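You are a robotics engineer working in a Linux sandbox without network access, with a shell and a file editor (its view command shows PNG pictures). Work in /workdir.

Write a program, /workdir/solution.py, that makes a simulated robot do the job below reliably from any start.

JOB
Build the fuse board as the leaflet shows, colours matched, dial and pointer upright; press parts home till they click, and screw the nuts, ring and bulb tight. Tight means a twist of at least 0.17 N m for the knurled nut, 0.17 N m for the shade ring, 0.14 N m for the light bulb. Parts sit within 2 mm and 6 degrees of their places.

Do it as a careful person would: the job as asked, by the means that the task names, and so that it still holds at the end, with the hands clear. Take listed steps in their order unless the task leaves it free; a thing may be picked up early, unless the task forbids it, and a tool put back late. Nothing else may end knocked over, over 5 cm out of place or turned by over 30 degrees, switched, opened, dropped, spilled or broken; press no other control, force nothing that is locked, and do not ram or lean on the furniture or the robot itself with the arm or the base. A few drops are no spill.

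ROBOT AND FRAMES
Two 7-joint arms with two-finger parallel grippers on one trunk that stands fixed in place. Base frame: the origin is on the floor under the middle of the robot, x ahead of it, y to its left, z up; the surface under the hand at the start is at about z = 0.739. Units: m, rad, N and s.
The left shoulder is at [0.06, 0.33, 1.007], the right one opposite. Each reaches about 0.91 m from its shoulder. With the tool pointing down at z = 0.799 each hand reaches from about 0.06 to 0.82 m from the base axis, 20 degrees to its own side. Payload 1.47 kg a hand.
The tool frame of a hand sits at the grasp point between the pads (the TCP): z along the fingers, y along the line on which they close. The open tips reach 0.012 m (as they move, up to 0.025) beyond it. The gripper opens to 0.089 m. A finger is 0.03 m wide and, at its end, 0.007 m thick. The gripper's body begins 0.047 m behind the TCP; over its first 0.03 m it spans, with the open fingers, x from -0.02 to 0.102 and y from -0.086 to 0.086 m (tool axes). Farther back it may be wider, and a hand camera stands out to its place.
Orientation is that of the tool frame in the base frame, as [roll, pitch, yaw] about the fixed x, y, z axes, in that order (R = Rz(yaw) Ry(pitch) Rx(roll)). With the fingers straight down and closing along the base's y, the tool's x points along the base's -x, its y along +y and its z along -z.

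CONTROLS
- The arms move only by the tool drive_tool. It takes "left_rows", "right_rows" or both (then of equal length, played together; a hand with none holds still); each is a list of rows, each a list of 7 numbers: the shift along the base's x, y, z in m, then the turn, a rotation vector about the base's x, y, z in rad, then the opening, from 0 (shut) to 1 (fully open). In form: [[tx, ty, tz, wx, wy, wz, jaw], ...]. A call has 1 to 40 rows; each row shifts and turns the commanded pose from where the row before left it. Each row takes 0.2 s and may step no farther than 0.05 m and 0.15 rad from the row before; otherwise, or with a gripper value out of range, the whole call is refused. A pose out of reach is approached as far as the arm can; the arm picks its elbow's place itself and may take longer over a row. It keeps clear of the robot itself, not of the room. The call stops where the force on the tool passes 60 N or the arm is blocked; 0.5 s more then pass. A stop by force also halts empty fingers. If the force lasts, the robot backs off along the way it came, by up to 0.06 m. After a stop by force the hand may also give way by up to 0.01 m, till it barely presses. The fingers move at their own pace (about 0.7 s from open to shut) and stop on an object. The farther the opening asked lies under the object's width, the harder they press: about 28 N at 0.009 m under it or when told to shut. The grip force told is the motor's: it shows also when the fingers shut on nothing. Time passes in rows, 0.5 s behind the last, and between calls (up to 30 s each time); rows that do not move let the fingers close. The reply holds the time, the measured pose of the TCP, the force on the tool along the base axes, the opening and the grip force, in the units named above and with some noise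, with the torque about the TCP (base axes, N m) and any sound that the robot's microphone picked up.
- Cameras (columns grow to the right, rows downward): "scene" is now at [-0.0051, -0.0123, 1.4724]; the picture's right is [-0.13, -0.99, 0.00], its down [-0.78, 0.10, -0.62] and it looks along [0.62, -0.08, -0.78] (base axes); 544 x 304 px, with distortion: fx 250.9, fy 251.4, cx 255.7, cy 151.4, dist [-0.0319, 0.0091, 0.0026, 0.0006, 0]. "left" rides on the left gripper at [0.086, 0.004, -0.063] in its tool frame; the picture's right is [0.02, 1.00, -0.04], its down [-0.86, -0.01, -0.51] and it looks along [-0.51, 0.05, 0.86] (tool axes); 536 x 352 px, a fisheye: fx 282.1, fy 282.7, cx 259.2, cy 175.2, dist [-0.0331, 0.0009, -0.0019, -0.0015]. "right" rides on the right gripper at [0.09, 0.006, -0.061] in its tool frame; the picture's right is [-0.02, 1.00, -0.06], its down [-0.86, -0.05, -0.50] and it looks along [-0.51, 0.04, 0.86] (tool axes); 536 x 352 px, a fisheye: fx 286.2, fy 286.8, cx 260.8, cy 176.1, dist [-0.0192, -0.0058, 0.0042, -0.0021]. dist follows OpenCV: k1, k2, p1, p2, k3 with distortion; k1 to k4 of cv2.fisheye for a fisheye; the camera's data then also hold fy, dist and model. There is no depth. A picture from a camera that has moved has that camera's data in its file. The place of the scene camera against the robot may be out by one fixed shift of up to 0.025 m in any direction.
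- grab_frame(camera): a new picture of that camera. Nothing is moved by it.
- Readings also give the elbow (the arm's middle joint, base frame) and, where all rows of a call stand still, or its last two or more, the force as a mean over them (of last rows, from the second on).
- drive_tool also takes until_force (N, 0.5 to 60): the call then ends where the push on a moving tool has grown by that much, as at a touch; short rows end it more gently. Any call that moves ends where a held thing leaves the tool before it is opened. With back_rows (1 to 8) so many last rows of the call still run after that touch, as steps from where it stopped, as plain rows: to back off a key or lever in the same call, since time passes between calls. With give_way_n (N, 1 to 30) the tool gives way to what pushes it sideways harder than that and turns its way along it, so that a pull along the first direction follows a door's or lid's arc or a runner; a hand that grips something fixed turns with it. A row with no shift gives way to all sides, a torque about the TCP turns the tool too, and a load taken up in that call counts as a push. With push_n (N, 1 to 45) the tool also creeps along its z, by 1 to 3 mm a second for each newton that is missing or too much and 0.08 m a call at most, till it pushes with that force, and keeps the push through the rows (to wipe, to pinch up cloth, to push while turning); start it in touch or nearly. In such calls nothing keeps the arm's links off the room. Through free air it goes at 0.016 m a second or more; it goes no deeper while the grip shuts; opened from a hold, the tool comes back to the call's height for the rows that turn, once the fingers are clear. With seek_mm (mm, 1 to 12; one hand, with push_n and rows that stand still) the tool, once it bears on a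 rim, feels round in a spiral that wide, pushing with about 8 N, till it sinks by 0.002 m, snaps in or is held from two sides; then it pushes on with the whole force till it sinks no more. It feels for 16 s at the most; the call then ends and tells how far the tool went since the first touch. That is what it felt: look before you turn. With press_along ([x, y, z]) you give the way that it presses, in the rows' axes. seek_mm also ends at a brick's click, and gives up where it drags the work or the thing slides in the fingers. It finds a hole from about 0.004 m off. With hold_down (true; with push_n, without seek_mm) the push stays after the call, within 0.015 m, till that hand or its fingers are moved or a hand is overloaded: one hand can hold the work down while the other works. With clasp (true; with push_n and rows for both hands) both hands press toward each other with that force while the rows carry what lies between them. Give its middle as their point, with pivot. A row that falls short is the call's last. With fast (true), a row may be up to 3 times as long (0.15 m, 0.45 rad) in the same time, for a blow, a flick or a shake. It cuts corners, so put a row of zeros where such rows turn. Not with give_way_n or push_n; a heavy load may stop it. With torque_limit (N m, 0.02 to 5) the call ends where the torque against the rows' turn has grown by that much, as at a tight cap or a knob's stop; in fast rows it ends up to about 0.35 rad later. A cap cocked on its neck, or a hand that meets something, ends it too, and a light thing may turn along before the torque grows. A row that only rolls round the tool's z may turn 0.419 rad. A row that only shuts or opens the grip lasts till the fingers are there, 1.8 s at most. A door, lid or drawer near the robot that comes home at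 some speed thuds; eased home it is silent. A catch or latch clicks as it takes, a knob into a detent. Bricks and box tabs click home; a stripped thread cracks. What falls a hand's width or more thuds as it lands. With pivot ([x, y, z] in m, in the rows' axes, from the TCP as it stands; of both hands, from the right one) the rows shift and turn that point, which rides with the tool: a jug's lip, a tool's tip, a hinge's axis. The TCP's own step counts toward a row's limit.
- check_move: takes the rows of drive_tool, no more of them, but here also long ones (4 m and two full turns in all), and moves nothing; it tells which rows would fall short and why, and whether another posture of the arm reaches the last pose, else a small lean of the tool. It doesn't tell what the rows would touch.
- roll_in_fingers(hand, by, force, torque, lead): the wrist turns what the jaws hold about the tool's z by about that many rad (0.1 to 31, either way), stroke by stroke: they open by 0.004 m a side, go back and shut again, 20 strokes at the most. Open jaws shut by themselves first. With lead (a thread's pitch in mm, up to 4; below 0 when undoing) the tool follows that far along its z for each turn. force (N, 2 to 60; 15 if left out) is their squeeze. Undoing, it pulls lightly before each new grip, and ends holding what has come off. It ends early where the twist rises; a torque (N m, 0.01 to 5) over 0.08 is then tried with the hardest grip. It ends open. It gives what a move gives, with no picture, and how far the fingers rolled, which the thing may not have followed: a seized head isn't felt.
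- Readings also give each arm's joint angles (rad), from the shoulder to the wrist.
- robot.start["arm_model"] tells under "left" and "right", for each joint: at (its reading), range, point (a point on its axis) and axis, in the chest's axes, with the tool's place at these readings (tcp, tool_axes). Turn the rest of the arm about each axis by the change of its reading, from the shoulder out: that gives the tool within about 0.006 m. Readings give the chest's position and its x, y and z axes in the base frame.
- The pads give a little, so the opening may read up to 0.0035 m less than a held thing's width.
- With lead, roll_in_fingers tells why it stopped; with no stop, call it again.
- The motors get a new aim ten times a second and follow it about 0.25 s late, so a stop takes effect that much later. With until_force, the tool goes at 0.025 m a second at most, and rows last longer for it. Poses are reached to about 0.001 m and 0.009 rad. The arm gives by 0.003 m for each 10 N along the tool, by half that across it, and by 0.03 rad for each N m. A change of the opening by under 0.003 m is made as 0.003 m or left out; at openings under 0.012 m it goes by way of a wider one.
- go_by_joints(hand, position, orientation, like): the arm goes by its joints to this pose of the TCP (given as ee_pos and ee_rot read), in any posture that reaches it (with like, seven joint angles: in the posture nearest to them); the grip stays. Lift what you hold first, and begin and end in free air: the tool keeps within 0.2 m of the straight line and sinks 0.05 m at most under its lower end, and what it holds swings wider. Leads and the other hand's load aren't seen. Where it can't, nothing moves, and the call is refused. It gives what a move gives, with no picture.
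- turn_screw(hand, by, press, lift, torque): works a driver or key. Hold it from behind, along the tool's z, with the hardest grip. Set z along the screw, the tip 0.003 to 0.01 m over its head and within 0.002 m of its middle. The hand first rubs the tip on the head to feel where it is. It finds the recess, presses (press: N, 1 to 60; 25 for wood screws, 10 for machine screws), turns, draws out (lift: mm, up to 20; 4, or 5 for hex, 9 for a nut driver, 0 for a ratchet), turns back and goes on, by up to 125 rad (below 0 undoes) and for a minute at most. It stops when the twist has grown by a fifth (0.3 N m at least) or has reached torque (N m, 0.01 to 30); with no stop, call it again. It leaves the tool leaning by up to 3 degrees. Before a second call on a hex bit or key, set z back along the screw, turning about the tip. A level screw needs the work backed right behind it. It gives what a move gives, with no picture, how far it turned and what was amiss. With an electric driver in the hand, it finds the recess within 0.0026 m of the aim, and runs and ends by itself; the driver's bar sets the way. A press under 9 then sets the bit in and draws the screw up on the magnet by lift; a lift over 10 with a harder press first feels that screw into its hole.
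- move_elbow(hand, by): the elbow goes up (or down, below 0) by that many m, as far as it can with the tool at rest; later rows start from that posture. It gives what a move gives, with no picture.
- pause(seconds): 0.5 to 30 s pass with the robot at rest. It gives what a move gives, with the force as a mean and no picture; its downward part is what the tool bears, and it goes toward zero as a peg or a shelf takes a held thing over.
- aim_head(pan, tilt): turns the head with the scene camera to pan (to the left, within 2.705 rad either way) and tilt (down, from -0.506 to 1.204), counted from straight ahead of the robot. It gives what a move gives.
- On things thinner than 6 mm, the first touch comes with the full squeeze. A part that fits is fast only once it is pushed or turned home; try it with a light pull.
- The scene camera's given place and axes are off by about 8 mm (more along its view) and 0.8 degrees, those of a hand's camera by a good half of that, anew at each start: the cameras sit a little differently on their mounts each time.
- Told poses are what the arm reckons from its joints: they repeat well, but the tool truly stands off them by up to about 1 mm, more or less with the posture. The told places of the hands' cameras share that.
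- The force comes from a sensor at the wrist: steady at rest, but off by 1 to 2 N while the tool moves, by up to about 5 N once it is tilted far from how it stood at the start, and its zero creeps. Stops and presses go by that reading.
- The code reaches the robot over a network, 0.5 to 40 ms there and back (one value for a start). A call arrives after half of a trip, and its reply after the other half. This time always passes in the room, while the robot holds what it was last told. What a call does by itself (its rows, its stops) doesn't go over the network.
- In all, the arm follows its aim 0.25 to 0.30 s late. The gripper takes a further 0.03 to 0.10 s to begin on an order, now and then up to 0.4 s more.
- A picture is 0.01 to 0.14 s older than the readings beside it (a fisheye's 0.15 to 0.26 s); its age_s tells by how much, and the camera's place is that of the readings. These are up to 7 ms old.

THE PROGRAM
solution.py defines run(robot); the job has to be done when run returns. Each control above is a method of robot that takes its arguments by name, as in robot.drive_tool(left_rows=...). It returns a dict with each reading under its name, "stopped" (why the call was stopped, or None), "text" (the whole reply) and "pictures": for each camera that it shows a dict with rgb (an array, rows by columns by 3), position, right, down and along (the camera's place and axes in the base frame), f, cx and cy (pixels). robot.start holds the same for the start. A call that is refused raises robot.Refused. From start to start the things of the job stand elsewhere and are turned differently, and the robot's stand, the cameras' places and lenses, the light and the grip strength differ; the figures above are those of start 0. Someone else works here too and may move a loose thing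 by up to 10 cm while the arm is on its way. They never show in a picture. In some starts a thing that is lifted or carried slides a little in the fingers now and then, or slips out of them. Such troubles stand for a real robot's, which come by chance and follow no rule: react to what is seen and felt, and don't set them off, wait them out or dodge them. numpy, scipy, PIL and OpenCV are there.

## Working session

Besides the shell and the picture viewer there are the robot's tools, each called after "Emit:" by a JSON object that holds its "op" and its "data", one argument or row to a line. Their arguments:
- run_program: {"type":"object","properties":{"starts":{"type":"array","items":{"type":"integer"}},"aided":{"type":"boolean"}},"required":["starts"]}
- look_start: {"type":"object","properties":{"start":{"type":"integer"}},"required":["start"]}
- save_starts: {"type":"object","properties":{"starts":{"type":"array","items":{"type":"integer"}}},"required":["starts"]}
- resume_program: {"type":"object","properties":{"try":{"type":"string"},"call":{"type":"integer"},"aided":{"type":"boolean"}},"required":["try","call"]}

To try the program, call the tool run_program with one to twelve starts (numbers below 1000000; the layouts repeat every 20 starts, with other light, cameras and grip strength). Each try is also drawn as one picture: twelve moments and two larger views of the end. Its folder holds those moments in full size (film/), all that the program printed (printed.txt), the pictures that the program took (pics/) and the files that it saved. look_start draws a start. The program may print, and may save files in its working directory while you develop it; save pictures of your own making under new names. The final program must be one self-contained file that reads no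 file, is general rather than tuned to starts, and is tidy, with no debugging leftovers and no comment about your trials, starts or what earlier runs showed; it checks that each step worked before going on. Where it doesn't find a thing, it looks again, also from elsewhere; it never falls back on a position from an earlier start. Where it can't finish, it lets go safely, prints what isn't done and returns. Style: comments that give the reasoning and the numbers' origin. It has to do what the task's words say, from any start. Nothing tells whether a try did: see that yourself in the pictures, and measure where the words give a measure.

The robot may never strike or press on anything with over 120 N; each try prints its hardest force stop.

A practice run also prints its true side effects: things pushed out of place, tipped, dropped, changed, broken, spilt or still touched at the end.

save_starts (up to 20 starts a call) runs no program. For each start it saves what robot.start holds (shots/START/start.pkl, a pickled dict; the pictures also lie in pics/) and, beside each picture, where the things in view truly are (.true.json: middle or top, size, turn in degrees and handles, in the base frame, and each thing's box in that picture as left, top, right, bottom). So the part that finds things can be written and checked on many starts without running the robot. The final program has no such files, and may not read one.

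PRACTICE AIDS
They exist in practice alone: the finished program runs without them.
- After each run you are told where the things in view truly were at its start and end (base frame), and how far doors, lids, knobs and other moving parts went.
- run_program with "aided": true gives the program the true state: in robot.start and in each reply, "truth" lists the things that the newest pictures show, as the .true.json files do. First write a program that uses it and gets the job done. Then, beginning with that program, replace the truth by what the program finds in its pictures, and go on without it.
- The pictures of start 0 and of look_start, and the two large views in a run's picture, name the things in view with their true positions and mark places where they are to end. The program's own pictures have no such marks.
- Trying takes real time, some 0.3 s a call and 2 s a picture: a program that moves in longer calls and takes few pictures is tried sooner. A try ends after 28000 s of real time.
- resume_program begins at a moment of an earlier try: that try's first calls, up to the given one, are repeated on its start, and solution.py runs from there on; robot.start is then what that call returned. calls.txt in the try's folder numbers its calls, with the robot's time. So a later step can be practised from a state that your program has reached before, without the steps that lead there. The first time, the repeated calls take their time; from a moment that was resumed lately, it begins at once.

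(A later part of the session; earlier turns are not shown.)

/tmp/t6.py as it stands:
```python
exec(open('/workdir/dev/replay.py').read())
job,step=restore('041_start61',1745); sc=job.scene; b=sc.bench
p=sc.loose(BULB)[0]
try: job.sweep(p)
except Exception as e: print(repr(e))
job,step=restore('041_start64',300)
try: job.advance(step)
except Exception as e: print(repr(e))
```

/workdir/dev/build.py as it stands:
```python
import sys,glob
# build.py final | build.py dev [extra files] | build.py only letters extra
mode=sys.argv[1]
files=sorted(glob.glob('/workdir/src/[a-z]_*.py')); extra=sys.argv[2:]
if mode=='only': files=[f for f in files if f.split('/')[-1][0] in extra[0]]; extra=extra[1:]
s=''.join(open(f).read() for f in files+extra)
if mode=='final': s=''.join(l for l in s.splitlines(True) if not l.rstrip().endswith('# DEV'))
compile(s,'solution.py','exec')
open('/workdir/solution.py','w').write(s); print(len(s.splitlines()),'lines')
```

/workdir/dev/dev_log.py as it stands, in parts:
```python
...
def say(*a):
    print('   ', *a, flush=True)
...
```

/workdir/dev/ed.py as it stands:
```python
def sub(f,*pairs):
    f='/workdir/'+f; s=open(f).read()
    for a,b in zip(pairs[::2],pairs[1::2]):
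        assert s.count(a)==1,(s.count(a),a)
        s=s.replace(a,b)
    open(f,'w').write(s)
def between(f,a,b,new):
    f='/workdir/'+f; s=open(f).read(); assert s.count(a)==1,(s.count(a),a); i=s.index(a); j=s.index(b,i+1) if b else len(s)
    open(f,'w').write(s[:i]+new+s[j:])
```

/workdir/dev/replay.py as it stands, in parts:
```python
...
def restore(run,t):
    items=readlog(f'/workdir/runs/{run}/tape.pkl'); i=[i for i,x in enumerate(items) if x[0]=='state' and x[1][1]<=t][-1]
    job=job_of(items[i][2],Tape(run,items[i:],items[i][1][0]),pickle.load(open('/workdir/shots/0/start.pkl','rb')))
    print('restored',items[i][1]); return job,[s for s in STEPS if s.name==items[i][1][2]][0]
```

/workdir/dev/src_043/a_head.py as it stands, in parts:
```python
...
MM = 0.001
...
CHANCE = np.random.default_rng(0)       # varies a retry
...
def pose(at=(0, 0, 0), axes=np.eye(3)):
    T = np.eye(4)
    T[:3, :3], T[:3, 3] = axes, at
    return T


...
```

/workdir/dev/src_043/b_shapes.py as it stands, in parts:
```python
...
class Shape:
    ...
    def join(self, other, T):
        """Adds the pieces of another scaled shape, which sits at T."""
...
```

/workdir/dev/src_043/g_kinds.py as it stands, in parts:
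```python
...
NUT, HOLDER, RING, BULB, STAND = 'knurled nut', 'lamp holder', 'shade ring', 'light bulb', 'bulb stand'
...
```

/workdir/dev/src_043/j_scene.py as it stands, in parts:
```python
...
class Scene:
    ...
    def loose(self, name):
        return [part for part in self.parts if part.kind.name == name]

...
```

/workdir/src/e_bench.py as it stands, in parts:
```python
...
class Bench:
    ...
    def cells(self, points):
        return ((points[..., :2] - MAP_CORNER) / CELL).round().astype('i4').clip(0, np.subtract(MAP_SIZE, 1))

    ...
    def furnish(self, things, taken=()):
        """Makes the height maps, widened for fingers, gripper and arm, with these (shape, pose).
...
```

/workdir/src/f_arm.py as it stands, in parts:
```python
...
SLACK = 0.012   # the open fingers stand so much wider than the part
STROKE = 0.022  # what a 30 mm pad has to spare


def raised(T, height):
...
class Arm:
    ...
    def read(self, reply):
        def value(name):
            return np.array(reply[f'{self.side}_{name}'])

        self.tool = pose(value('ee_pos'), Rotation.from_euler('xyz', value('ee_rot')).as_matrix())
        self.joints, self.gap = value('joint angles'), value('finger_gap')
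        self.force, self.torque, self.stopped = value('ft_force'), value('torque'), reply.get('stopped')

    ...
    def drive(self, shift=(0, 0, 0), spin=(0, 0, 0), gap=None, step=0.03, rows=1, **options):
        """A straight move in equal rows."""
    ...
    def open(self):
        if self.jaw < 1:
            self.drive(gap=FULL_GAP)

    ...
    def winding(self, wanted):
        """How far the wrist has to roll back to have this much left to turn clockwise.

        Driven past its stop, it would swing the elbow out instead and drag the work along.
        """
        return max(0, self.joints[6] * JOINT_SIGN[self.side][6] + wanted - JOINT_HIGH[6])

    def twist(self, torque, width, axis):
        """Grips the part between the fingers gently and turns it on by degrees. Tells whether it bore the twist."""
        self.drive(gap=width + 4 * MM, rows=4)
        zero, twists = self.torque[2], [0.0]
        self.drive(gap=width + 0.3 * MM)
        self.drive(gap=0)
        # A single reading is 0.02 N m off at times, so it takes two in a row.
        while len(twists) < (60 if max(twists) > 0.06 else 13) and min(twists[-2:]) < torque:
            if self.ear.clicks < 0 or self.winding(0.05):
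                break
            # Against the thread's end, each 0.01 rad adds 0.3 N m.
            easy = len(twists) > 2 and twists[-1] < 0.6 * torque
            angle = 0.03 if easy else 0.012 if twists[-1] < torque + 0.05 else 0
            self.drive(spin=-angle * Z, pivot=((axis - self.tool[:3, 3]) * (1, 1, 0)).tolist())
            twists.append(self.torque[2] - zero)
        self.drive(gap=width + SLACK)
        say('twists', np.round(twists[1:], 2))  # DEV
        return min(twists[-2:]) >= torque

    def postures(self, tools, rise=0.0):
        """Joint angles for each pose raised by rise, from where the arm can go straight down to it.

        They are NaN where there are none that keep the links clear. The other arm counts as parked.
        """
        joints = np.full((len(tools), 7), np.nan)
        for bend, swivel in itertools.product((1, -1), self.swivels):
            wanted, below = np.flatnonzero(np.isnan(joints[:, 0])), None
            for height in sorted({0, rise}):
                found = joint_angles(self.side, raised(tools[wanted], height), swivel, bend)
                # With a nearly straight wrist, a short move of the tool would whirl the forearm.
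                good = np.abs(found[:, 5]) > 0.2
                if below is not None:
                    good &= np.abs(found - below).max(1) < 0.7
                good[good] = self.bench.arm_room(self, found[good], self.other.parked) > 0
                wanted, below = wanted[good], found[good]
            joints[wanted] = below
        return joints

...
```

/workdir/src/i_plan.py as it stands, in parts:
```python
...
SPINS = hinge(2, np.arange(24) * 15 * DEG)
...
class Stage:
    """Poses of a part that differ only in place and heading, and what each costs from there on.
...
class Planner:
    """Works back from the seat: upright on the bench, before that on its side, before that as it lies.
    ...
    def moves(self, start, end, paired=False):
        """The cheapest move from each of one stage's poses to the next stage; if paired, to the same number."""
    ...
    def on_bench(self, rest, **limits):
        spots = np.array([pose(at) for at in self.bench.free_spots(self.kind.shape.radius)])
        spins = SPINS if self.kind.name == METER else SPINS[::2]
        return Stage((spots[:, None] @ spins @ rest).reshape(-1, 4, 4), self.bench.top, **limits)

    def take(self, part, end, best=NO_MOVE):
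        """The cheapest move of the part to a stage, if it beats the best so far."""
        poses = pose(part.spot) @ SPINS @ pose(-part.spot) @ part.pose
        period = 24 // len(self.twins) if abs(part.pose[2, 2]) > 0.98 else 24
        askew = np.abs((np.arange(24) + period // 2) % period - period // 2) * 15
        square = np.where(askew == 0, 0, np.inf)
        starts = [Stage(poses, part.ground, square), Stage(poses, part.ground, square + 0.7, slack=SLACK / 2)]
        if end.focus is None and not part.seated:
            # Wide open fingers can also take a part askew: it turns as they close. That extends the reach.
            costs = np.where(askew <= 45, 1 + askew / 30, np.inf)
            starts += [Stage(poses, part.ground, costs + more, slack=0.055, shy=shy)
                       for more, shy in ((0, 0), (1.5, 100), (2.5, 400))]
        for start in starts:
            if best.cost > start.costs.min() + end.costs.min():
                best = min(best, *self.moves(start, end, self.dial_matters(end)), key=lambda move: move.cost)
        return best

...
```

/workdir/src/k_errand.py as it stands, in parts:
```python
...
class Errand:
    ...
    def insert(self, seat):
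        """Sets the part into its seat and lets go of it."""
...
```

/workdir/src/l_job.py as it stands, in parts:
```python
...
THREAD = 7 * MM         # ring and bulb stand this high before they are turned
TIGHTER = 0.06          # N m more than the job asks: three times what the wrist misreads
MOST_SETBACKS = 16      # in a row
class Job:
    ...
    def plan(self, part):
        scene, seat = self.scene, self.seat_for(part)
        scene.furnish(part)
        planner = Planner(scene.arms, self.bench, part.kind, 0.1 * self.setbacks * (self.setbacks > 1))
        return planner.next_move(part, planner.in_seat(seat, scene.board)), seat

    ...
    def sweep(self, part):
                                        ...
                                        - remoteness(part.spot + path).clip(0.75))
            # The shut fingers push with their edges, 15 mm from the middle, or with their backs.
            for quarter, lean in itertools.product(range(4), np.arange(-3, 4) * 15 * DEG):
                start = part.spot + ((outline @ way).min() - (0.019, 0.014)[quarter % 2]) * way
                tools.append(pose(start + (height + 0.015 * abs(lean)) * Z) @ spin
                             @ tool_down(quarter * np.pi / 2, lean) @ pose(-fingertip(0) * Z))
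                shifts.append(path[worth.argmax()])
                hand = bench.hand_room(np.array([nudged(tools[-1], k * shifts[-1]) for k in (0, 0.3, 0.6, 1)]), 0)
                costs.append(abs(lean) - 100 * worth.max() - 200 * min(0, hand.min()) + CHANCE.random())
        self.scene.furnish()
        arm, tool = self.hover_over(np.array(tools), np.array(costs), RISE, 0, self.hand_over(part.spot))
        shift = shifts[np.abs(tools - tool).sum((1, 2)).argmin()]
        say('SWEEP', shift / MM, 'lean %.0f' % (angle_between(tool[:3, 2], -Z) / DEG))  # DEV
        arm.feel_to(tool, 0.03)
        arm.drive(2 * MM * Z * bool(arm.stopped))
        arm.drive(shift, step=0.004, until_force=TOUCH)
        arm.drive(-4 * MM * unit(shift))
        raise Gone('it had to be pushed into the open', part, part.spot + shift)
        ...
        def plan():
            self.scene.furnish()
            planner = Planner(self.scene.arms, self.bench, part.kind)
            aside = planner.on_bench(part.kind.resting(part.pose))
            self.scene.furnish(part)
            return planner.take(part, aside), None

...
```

View /workdir/v/a.png

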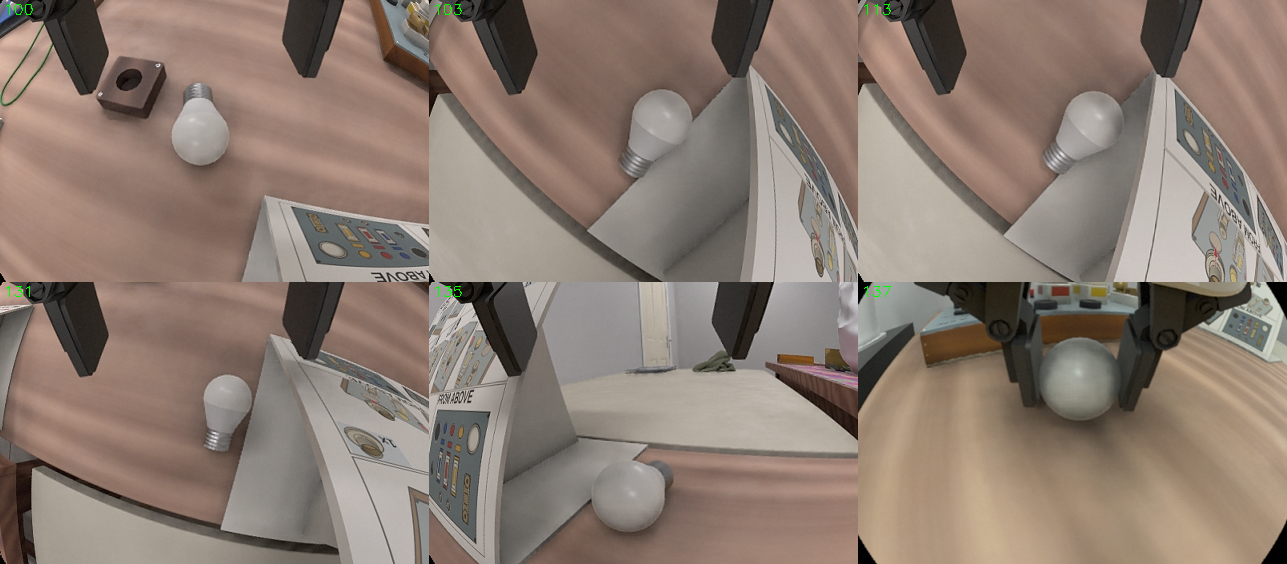

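```bash
cd /workdir && cat > /tmp/t8.py <<'E'
exec(open('/workdir/dev/replay.py').read())
for t in (1790,1820,1850):
  job,step=restore('043_start93',t); sc=job.scene; b=sc.bench
  p=sc.loose(BULB)[0]; sc.furnish(p); P=Planner(sc.arms,b,p.kind); arm=sc.arms[1]
  end=P.on_bench(p.kind.rests[1],fall=0.007)
  poses = pose(p.spot) @ SPINS @ pose(-p.spot) @ p.pose
  for slack in (.006,.012,.025,.055):
    print(slack,[[k for k,m in enumerate(P.moves(Stage(poses,p.ground,slack=slack,shy=shy),end)) if m.arm and (k<4 or k>20)] for shy in (0,100,400)])
  c=b.cells(p.spot); print((b.maps[0][c[0]-24:c[0]+25:3,c[1]-18:c[1]+28:3]*1000).round().astype(int)[::-1,::-1]) if t==1820 else 0
E
python3 /tmp/t8.py
```

```text
restored (1189, 1781.4, 'light bulb')
0.006 [[], [2], [1, 2]]
0.012 [[], [2], [2]]
0.025 [[], [2], [2]]
0.055 [[], [], []]
restored (1214, 1815.6, 'light bulb')
0.006 [[], [], [1, 2]]
0.012 [[], [], [2]]
0.025 [[], [], [2]]
0.055 [[], [], []]
[[187 158 135 117  88  46  31   0   0   0   0   0   0   0   0   0]
 [175 146 117  94  76  34  23   0   0   0   0   0   0   0   0   0]
 [162 134 105  76  53  23   0   0   0   0   0   0   0   0   0   0]
 [150 121  93  64  35   0   0   0   0   0   0   0   0   0   0   0]
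 [146 117  88  60  31   0   0   0   0   0   0   0   0   0   0   0]
 [146 117  88  60  31   0   0   0   0   0   0   0   0   0   0   0]
 [146 117  88  60  31   0   0   0   0   0   0   0   0   0   0   0]
 [150 121  93  64  35   0   0   0   0   0   0   0   0   0   0   0]
 [146 117  88  60  31   0   0   0   0   0   0   0   0   0   0   0]
 [146 117  88  60  31   0   0   0   0   0   0   0   0   0   0   0]
 [136 117  88  60  31   0   0   0   0   0   0   0   0   0   0   0]
 [124 117  88  60  31   0   0   0   0   0   0   0   0   0   0   0]
 [113 113 101  72  45  22   0   0   0   0   0   0   0   0   0   0]
 [102 102 102  86  63  39  22   0   0   0   0   0   0   0   0   0]
 [ 91  91  91  91  80  63  39   0   0   0   0   0   0   0   0   0]
 [ 80  80  80  80  80  69  41   0   0   0   0   0   0   0   0   0]
 [ 68  68  68  68  68  68  41   0   0   0   0   0   0   0   0   0]]
restored (1214, 1815.6, 'light bulb')
0.006 [[], [], [1, 2]]
0.012 [[], [], [2]]
0.025 [[], [], [2]]
0.055 [[], [], []]
```

```bash
cd /workdir && cat > /tmp/e8.py <<'E'
import sys; sys.path.insert(0,'/workdir/dev')
from ed import *
sub('src/i_plan.py',
"""            costs = np.where(askew <= 45, 1 + askew / 30, np.inf)
            starts += [Stage(poses, part.ground, costs + more, slack=0.055, shy=shy)
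                       for more, shy in ((0, 0), (1.5, 100), (2.5, 400))]
""", """            starts += [Stage(poses, part.ground, np.where(askew <= most, cost + askew / 30, np.inf), slack=slack, shy=shy)
                       for cost, shy in ((1, 0), (2.5, 100), (3.5, 400)) for slack, most in ((0.055, 45), (0.025, 30))]
""")
sub('src/l_job.py',
"""                costs.append(abs(lean) - 100 * worth.max() - 200 * min(0, hand.min()) + CHANCE.random())
""", """                cost = abs(lean) - 100 * worth.max() - 200 * min(0, hand.min()) + CHANCE.random()
                costs.append(cost if free[0] and hand.min() > -8 * MM else np.inf)
""")
E
python3 /tmp/e8.py; cat > /tmp/t9.py <<'E'
exec(open('/workdir/dev/replay.py').read())
job,step=restore('043_start93',1790); sc=job.scene
p=sc.loose(BULB)[0]
t=time.time(); m,_=job.plan(p); print(time.time()-t, m.cost, m.arm and m.arm.side, m.opening)
E
python3 /tmp/t9.py; for s in 94 95; do awk '/===== light bulb/{f=1} f' runs/043_start$s/printed.txt | grep -E "^    (PRESS|twists|MEND|insert|fastened|found light)|trying|heard|left the" | cut -c1-190; done; grep -h twists runs/043_*/printed.txt | awk '{print $(NF-1), $NF}' | tr -d ']' | tr '\n' ';'
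```

```text
restored (1189, 1781.4, 'light bulb')
0.47076940536499023 7.092232406519807 right 0.0676596833842533
1882.2 r drive d=[0.0, 0.0, 80.0] [330.1, 22.5, 861.0] F [-1.0, -1.1, -3.3] g0.0 stopped in row 4 (right hand): the held thing left the tool
    found light bulb [ 0.4106 -0.003   0.749 ] 0.81 tilt 78
light bulb: it slipped out of the fingers; trying again
    insert left 12.5 of 20.3
    PRESS light bulb lean 0 touch 9.6 end 9.6 0
2058.2 r drive pivot=[9.382574427929669e-05, 0.0008782460536577441, -0.0] d=[0.0, 0.0, 0.0] [693.1, -139.9, 881.1] F [-0.3, 0.2, -1.6] g47.4  heard: pop
2059.1 r drive d=[0.0, 0.0, 0.0] [693.1, -139.9, 881.1] F [-0.6, 0.0, -1.5] g60.2  heard: snap
    twists [0.02 0.03 0.02 0.02 0.02 0.02 0.03 0.03 0.  ]
    PRESS light bulb lean 0 touch 1.5 end 1.5 0
    twists [0.11 0.12 0.13 0.13 0.13 0.14 0.13 0.15 0.15 0.16 0.17 0.17 0.17 0.19 0.16 0.2  0.2  0.2  0.21 0.21]
    PRESS light bulb lean 0 touch -0.2 end -0.2 0
    fastened light bulb None
    insert left 11.2 of 18.0
    PRESS light bulb lean 0 touch 6.7 end 6.7 0
1883.5 r drive d=[0.0, 0.0, 0.0] [720.3, -164.8, 855.4] F [1.1, 0.6, -0.1] g42.0  heard: pop
1884.5 r drive d=[0.0, 0.0, 0.0] [720.3, -164.7, 855.4] F [1.1, 0.8, -0.1] g54.8  heard: snap
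    twists []
    PRESS light bulb lean 0 touch -0.1 end -0.1 0
    twists [0.09 0.1  0.1  0.13 0.12 0.14 0.13 0.14 0.13 0.13 0.14 0.12 0.13 0.4  0.37]
    PRESS light bulb lean 0 touch -0.3 end -0.3 0
    fastened light bulb None
0.24 0.25;0.03 0.02;[0.23 0.23;0.02 0.02;0.39 0.35;0.21 0.54;0.28 0.25;0.25 0.27;0.02 0.02;0.28 0.52;0.68 0.62;0.26 0.24;0.25 0.26;0.02 0.03;0.23 0.41;0.47 0.41;0.24 0.31;0.24 0.26;0.04 0.04;0.24 0.24;0.33 0.27;[0.33 0.23;0.33 0.28;0.02 0.03;0.34 0.33;0.27 0.29;0.3 ;0.26 0.26;0.04 0.03;0.26 0.26;0.02 0.02;0.34 0.33;0.35 0.25;[0.31 0.28;0.26 0.54;0.21 0.59;0.09 0.03;0.25 0.27;0.03 0.02;0.34 0.31;0.25 0.24;0.35 0.25;[0.27 0.33;0.01 0.02;0.39 0.39;0. ;0.21 0.21;[0.25 0.28;0.25 0.28;0.02 0.02;0.26 0.27;twists [;0.4 0.37;[0.36 0.24;0.31 0.24;0.04 0.04;0.24 0.24;twists [;twists [;twists [;twists [;twists [;twists [;twists [;twists [;twists [;twists [;[0.8 0.8;0.35 0.25;0.28 0.27;0.32 0.28;0.57 0.51;
```

```bash
cd /workdir && cat > /tmp/t10.py <<'E'
import glob,re
import numpy as np
for f in sorted(glob.glob('runs/04[0-3]_*/printed.txt')):
    kind=None; out=[]
    txt=re.sub(r'\n (?=[ -]?0\.\d)', ' ', open(f).read())
    for l in txt.split('\n'):
        if l.startswith('    ====='): kind=l.split()[-1]
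        if l.startswith('    twists') and kind in('ring','bulb'):
            v=np.array([float(x) for x in re.findall(r'-?\d+\.\d*',l)])
            if len(v) and v.max()>0.15:
                tq=0.23 if kind=='ring' else .2
                ang=np.cumsum(np.where(np.r_[0,v[:-1]]<0.6*tq,.03,.012))
                j=np.flatnonzero(np.diff(v)>0.07); j=j[j>0]
                if len(j): out.append('%s %.2f>%.2f in %.2f JUMP %.2f'%(kind,v[0],np.median(v[max(0,j[0]-2):j[0]+1]),ang[j[0]],v.max()))
                else: out.append('%s %.2f>%.2f in %.2f'%(kind,v[0],v[-1],ang[-1]))
    print(f[5:16],' | '.join(out))
E
python3 /tmp/t10.py; grep -l crack runs/*/printed.txt
```

```text
040_start20 ring 0.11>0.18 in 0.31 JUMP 0.52 | bulb 0.14>0.14 in 0.15 JUMP 0.35
040_start25 ring 0.16>0.23 in 0.25 JUMP 0.52 | bulb 0.10>0.15 in 0.29 JUMP 0.48
040_start29 ring 0.16>0.24 in 0.14 | bulb 0.10>0.14 in 0.22 JUMP 0.29
040_start34 ring 0.08>0.11 in 0.06 JUMP 0.26 | bulb 0.11>0.14 in 0.23 JUMP 0.30
040_start35 ring 0.14>0.23 in 0.25 | bulb 0.14>0.22 in 0.19
040_start36 ring 0.70>0.71 in 0.04 | bulb 0.08>0.15 in 0.30 JUMP 0.26
040_start37 ring 0.12>0.24 in 0.22 | bulb 0.16>0.20 in 0.13
040_start38 ring 0.09>0.14 in 0.31 JUMP 0.43 | bulb 0.09>0.10 in 0.15 JUMP 0.26
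040_start39 ring 0.15>0.00 in 0.20 | ring 0.57>0.47 in 0.04 | bulb 0.05>0.15 in 0.43 JUMP 0.46
040_start53 ring 0.05>0.19 in 0.44 JUMP 0.31 | bulb 0.09>0.12 in 0.22 JUMP 0.58
041_start61 ring 0.15>0.00 in 0.28 | ring 0.23>0.38 in 0.04
041_start62 ring 0.02>0.11 in 0.39 JUMP 0.24 | ring 0.15>0.14 in 0.04 JUMP 0.26 | bulb 0.63>0.62 in 0.04
041_start63 ring 0.10>0.23 in 0.31 | bulb 0.11>0.19 in 0.34 JUMP 0.40
041_start64 
041_start66 ring 0.15>0.23 in 0.14 | ring 0.22>0.27 in 0.08 | ring 0.27>0.26 in 0.04 | ring 0.31>0.30 in 0.04 | bulb 0.05>0.03 in 0.35 | bulb 0.14>0.14 in 0.15 JUMP 0.49
041_start67 ring 0.12>0.12 in 0.12 JUMP 0.67 | bulb 0.10>0.20 in 0.32
041_start68 ring 0.13>0.17 in 0.23 JUMP 0.45 | bulb 0.08>0.15 in 0.35 JUMP 0.26
041_start70 ring 0.12>0.22 in 0.32 JUMP 0.33 | bulb 0.10>0.19 in 0.39 JUMP 0.50
041_start71 ring 0.10>0.24 in 0.24 | bulb 0.10>0.18 in 0.30 JUMP 0.56
041_start72 ring 0.11>0.12 in 0.18 JUMP 0.49 | bulb 0.11>0.10 in 0.12 JUMP 0.31
042_start61 ring 0.10>0.22 in 0.37 JUMP 0.52 | bulb 0.08>0.15 in 0.32 JUMP 0.28
042_start66 ring 0.12>0.23 in 0.20 | bulb 0.06>0.15 in 0.35 JUMP 0.35
043_start80 ring 0.14>0.20 in 0.29 JUMP 0.39 | bulb 0.07>0.08 in 0.18 JUMP 0.54
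043_start81 ring 0.15>0.18 in 0.23 JUMP 0.52 | bulb 0.07>0.10 in 0.21 JUMP 0.68
043_start83 ring 0.15>0.21 in 0.27 JUMP 0.41 | bulb 0.02>0.15 in 0.53 JUMP 0.47
043_start84 ring 0.15>0.24 in 0.16 | bulb 0.11>0.17 in 0.25 JUMP 0.33
043_start85 ring 0.14>0.18 in 0.24 JUMP 0.34 | bulb 0.07>0.29 in 0.34
043_start87 ring 0.05>0.26 in 0.37 | bulb 0.12>0.19 in 0.29 JUMP 0.34
043_start89 ring 0.10>0.19 in 0.35 JUMP 0.54 | bulb 0.14>0.16 in 0.25 JUMP 0.59
043_start93 ring 0.14>0.21 in 0.29 JUMP 0.34 | bulb 0.06>0.14 in 0.36 JUMP 0.25
043_start94 ring 0.16>0.17 in 0.10 JUMP 0.39 | bulb 0.11>0.21 in 0.28
043_start95 ring 0.14>0.17 in 0.22 JUMP 0.27 | bulb 0.09>0.13 in 0.23 JUMP 0.40
043_start96 ring 0.11>0.24 in 0.26 | bulb 0.80>0.80 in 0.04
043_start97 ring 0.13>0.15 in 0.19 JUMP 0.32 | bulb 0.09>0.13 in 0.29 JUMP 0.57
```

```bash
cd /workdir && for f in runs/04[13]_*/printed.txt; do awk '/=====/{k=$NF} /^    twists/ && k=="nut" {printf "%s", $0}' $f | sed 's/    twists//g; s/0\././g; s/  */ /g'; echo; done; grep -h -A1 "roll_" runs/043_start8[0-3]/printed.txt | cut -c1-330
```

```text
 [.3 .23 .32 .24] [.33 .2 .35 .18 .32 .31]
 [.26 .27] [.28 .19 .2 .23 .25]
 [.49 .3 ] [.33 .22 .31 .19 .3 .26]
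 [.01 .02 . .01 .02 . .01 .02 .01 .01 .01] [.19 .13 .23 .13 .13 .11 .13 .13 .27 .29] [.38 .23 .4 .37] [.27 .27] [.33 .19 .32 .22 .4 .31] [.37 .15 .3 .22 .33 .13 .32 .3 ] [.42 .23]
 [.22 .18 .17 .22 .23 .25 .21 .2 .21 .21 .21 .21 .2 .19 .21 .19 .18 .18 .16 .17 .16 .18 .15 .14 .14 .14 .12 .09 .1 .06 .05 .02 .07 .14 .17 .17 .17 .21 .21 [ .3 .11 .23 .2 .2 .19 .21 .2 .19 .24 .2 .17 .19 .18 .22 .17 .18 .16 .19 .16 .19 .17 .16 .15 .15 .15 .13 .11 .09 .08 .06 -.01 .06
 [.29 .14 .29 .13 .33 .28] [.32 .16 .24 .35]
 [.3 .24] [.23 .03 .12 .19 .2 .24 .24]
 [.28 .17 .29 .17 .26 .32] [.28 .29]
 [.3 .26] [.34 .11 .33 .25]
 [.25 .24] [.22 .25 .25]
 [.21 .2 .22 .19 .24 .25] [.01 .03 .02 .02 .02 .03 .02 .02 .02 .03 .02] [.23 .23]
 [.27 .17 .16 .21 .22 .28 .25] [.26 .21 .19 .19 .25 .27]
 [.16 .14 .13 .09 .02 .05 .11 .18 .21 .22 .18 .26 .24] [.35 .18 .28 .2 .32 .15 .29 .17 .25 .26]
 [.19 .2 .22 .19 .24 .31] [.26 .21 .29 .11 .32 .1 .37 .15 .24 .26]
 [.33 .23] [.31 .21 .3 .21 .32 .2 .33 .22 .33 .28]
 [.24 .3 ] [.24 .22 .26 .26]
 [.3 .12 .35 .25] [.31 .28]
 [ .14 .18 .17 .2 .21 .23 .21 .22 .22 .19 .2 .22 .22 .19 .18 .2 .19 .18 .19 .18 .19 .19 .16 .15 .18 .18 .13 .16 .12 .12 .11 .09 .03 [.18 .21 .12 .25 .27]
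 [.32 .15 .35 .25] [.27 .33]
 [.25 .28] [.28 .22 .28 .13 .28 .17 .25 .22 .21 .26 .22 .18 .2 .19 .21 .19 .22 .2 .17 .16 .16 .15 .11 .12 .06 .12 .1 .07 .01 .08 .14 .16 .16 .15 .18 .22 .25 .28]
 [.36 .24] [.3 .14 .3 .19 .3 .2 .29 .2 .33 .15 .28 .17 .31 .24]
 [.32 .07 .35 .25] [.18 .18 .22 .2 .28 .27]
1257.8 r roll_ by=31 torque=0.23 lead=1.75 [670.3, -216.9, 833.6] F [0.4, 0.3, 0.2] g35.2  fingers rolled: 19.548 strokes: 7
    SCREW went 6.4 None
1336.2 r roll_ by=31 torque=0.23 lead=1.75 [668.8, -216.9, 831.7] F [0.3, -0.1, 0.1] g35.2  fingers rolled: 15.725 strokes: 9
    SCREW went 1.9 None
1374.9 r roll_ by=31 torque=0.23 lead=1.75 [668.8, -217.4, 831.3] F [0.3, 0.3, 0.2] g35.2 the twist at the wrist rose to the torque asked for fingers rolled: 7.959 strokes: 5 stopped: the twist at the wrist rose to the torque asked for
    SCREW went 0.4 the twist at the wrist rose to the torque asked for
--
1602.5 r roll_ by=31 torque=0.23 lead=1.75 [607.5, -220.3, 829.6] F [0.5, 0.2, 0.3] g35.6  fingers rolled: 16.057 strokes: 9
    SCREW went 3.4 None
1666.7 r roll_ by=31 torque=0.23 lead=1.75 [607.2, -220.2, 830.8] F [0.2, 0.2, 0.2] g56.0  fingers rolled: 12.409 strokes: 7
    SCREW went -1.2 None
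--
1767.3 r roll_ by=31 torque=0.23 lead=1.75 [607.5, -219.7, 831.2] F [0.2, 0.0, 0.1] g35.6  fingers rolled: 12.671 strokes: 8
    SCREW went 1.9 None
1785.2 r roll_ by=31 torque=0.23 lead=1.75 [607.1, -219.8, 831.1] F [0.4, 0.2, 0.1] g35.2 the twist at the wrist rose to the torque asked for fingers rolled: 3.211 strokes: 3 stopped: the twist at the wrist rose to the torque asked for
    SCREW went 0.1 the twist at the wrist rose to the torque asked for
--
1088.4 r roll_ by=31 torque=0.23 lead=1.75 [634.5, -89.9, 839.7] F [0.2, 0.1, -0.3] g37.4  fingers rolled: 19.373 strokes: 7
    SCREW went 3.5 None
1150.5 r roll_ by=31 torque=0.23 lead=1.75 [633.5, -90.0, 836.7] F [0.2, 0.2, 0.0] g37.4  fingers rolled: 15.708 strokes: 6
    SCREW went 3.0 None
1172.4 r roll_ by=31 torque=0.23 lead=1.75 [633.9, -89.8, 836.7] F [0.6, -0.1, -0.3] g37.4 the twist at the wrist rose to the torque asked for fingers rolled: 0.698 strokes: 2 stopped: the twist at the wrist rose to the torque asked for
    SCREW went 0.0 the twist at the wrist rose to the torque asked for
--
1288.7 r roll_ by=31 torque=0.23 lead=1.75 [569.1, -100.1, 838.1] F [0.2, 0.1, -0.1] g37.4  fingers rolled: 19.024 strokes: 7
    SCREW went 2.9 None
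1355.8 r roll_ by=31 torque=0.23 lead=1.75 [568.1, -98.7, 834.9] F [0.6, -0.4, -0.6] g37.4  fingers rolled: 11.903 strokes: 8
    SCREW went 3.2 None
1390.4 r roll_ by=31 torque=0.23 lead=1.75 [568.7, -99.0, 833.5] F [0.5, -0.5, 0.4] g37.4 the twist at the wrist rose to the torque asked for fingers rolled: 5.027 strokes: 4 stopped: the twist at the wrist rose to the torque asked for
    SCREW went 1.4 the twist at the wrist rose to the torque asked for
--
1288.8 l roll_ by=31 torque=0.23 lead=1.75 [552.0, -41.6, 836.2] F [-0.2, -0.3, 0.0] g38.5  fingers rolled: 20.071 strokes: 7
    SCREW went 2.9 None
1348.2 l roll_ by=31 torque=0.23 lead=1.75 [552.0, -41.3, 835.3] F [-0.2, -0.3, -0.1] g38.5  fingers rolled: 15.708 strokes: 6
    SCREW went 0.9 None
--
1478.5 r roll_ by=31 torque=0.23 lead=1.75 [486.8, -31.5, 837.4] F [0.3, 0.7, 0.5] g38.5  fingers rolled: 18.85 strokes: 7
    SCREW went 2.5 None
1537.9 r roll_ by=31 torque=0.23 lead=1.75 [487.1, -31.3, 835.7] F [1.0, 0.5, -0.3] g38.5  fingers rolled: 15.708 strokes: 6
    SCREW went 1.7 None
1559.4 r roll_ by=31 torque=0.23 lead=1.75 [487.4, -31.3, 835.6] F [0.5, 1.4, -0.2] g38.8 the twist at the wrist rose to the torque asked for fingers rolled: 1.082 strokes: 3 stopped: the twist at the wrist rose to the torque asked for
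    SCREW went 0.1 the twist at the wrist rose to the torque asked for
```

```bash
cd /workdir && cat > /tmp/e9.py <<'E'
import sys; sys.path.insert(0,'/workdir/dev')
from ed import *
between('src/f_arm.py', "    def twist(self", "    def postures(self", '''    def twist(self, torque, width, axis):
        """Grips the part between the fingers gently and turns it on by degrees. Tells whether it bore the twist.

        As far as the pads hold, it goes on to 0.09 N m more: that much only comes at the thread's end.
        """
        self.drive(gap=width + 4 * MM, rows=4)
        zero, twists, borne = self.torque[2], [0.0], 0
        self.drive(gap=width + 0.3 * MM)
        self.drive(gap=0)
        while len(twists) < (60 if max(twists) > DRAG else 13) and borne < torque + 0.09:
            if self.ear.clicks < 0 or self.winding(0.05):
                break
            # Against the thread's end, each 0.01 rad adds 0.3 N m.
            angle = 0.03 if len(twists) > 2 and twists[-1] < DRAG else 0.012 if twists[-1] < 0.36 else 0
            self.drive(spin=-angle * Z, pivot=((axis - self.tool[:3, 3]) * (1, 1, 0)).tolist())
            twists.append(self.torque[2] - zero)
            borne = max(borne, min(twists[-2:]))        # a single reading may be off
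        self.drive(gap=width + SLACK)
        say('twists', *np.round(twists[1:], 2))  # DEV
        return borne >= torque

''')
sub('src/f_arm.py', "STROKE = 0.022  # what a 30 mm pad has to spare\n", "STROKE = 0.022  # what a 30 mm pad has to spare\nDRAG = 0.06     # N m; a thread that runs free takes less\n")
sub('src/l_job.py', "# N m more than the job asks: three times what the wrist misreads", "# N m more than the job asks, for what the wrist misreads")
E
python3 /tmp/e9.py; awk '$1+0>1470 && $1+0<1790 {f=1} $1+0>=1790 {f=0} f' runs/043_start80/printed.txt | grep -E "^    (plan|SWEEP|confirm|found|thread|insert|set down|in hand|PRESS|twists|SCREW)|trying|heard|roll|left the" | cut -c1-170; grep -B2 -A12 "sits askew" runs/043_start80/printed.txt | grep -v drive | cut -c1-150; grep -h heading runs/043_*/printed.txt | awk '{printf "%s ", $2}'
```

```text
    thread [1.8 0.  0. ] left 9.5 False
    thread [-0.9     1.5588  0.    ] left 8.9 False
    thread [-0.9    -1.5588  0.    ] left 10.6 False
1499.6 r drive until_force=4 d=[0.1, -0.3, -11.9] [610.7, -217.6, 848.1] F [0.0, 0.1, 0.2] g0.0 stopped in row 3 (right hand): the held thing left the tool
    thread [0.9    1.5588 0.    ] left 14.0 False
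    insert left 14.0 of 7.9
    found knurled nut [ 0.608  -0.2203  0.8062] 0.61 tilt 0
knurled nut: it slipped out of the fingers; trying again
    PRESS knurled nut lean 0 touch 6.9 end 6.9 0
1602.5 r roll_ by=31 torque=0.23 lead=1.75 [607.5, -220.3, 829.6] F [0.5, 0.2, 0.3] g35.6  fingers rolled: 16.057 strokes: 9
    SCREW went 3.4 None
1666.7 r roll_ by=31 torque=0.23 lead=1.75 [607.2, -220.2, 830.8] F [0.2, 0.2, 0.2] g56.0  fingers rolled: 12.409 strokes: 7
    SCREW went -1.2 None
    twists [0.01 0.03 0.02 0.02 0.02 0.03 0.02 0.02 0.02 0.03 0.02]
    PRESS knurled nut lean 0 touch 2.5 end 2.5 0
1767.3 r roll_ by=31 torque=0.23 lead=1.75 [607.5, -219.7, 831.2] F [0.2, 0.0, 0.1] g35.6  fingers rolled: 12.671 strokes: 8
    SCREW went 1.9 None
1785.2 r roll_ by=31 torque=0.23 lead=1.75 [607.1, -219.8, 831.1] F [0.4, 0.2, 0.1] g35.2 the twist at the wrist rose to the torque asked for fingers rolled: 3.211 stroke
    SCREW went 0.1 the twist at the wrist rose to the torque asked for
    heading 3.6
voltmeter: it sits askew; trying again
    @ call 393
    ===== voltmeter
    plan 1.94 left lean 15>15 w50.8 o62.8 False [ 0.3727 -0.0123  0.7853] None
 571.0 r go_by [419.4, -165.2, 1036.7] F [0.2, 0.2, -0.2] g88.8 
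 573.0 r go_by [299.4, -480.6, 1079.9] F [0.3, 0.2, -0.2] g88.8 
 575.7 l go_by [720.5, 13.3, 883.8] F [0.3, 0.2, 0.1] g88.4 
    picture 44 real 566 cpu 34
    confirm voltmeter 0.83 [0.96 0.93 0.79] rivals [] moved [-0.2 -1.4] 
-0.8 3.6 -0.7 -0.1 -0.6 -1.3 -0.9 0.6 -0.6 -0.0 -0.7 0.6 -1.4 0.7 -0.2 2.4 0.2 -0.3 -0.7 0.9 -0.3 0.1 0.9 0.6 -0.7 
```

```bash
cd /workdir && python3 dev/build.py dev dev/dev_log.py && rm -rf dev/src_044 && cp -r src dev/src_044 && python3 /tmp/t6.py | tail -3
```

```text
2649 lines
    PRESS pilot lamp lean 0 touch 3.8 end 2.6 0
 347.1 r drive d=[0.0, 0.0, 58.8] [690.6, -66.4, 893.5] F [-0.5, 0.0, -0.5] g0.0 
    fastened pilot lamp red
```

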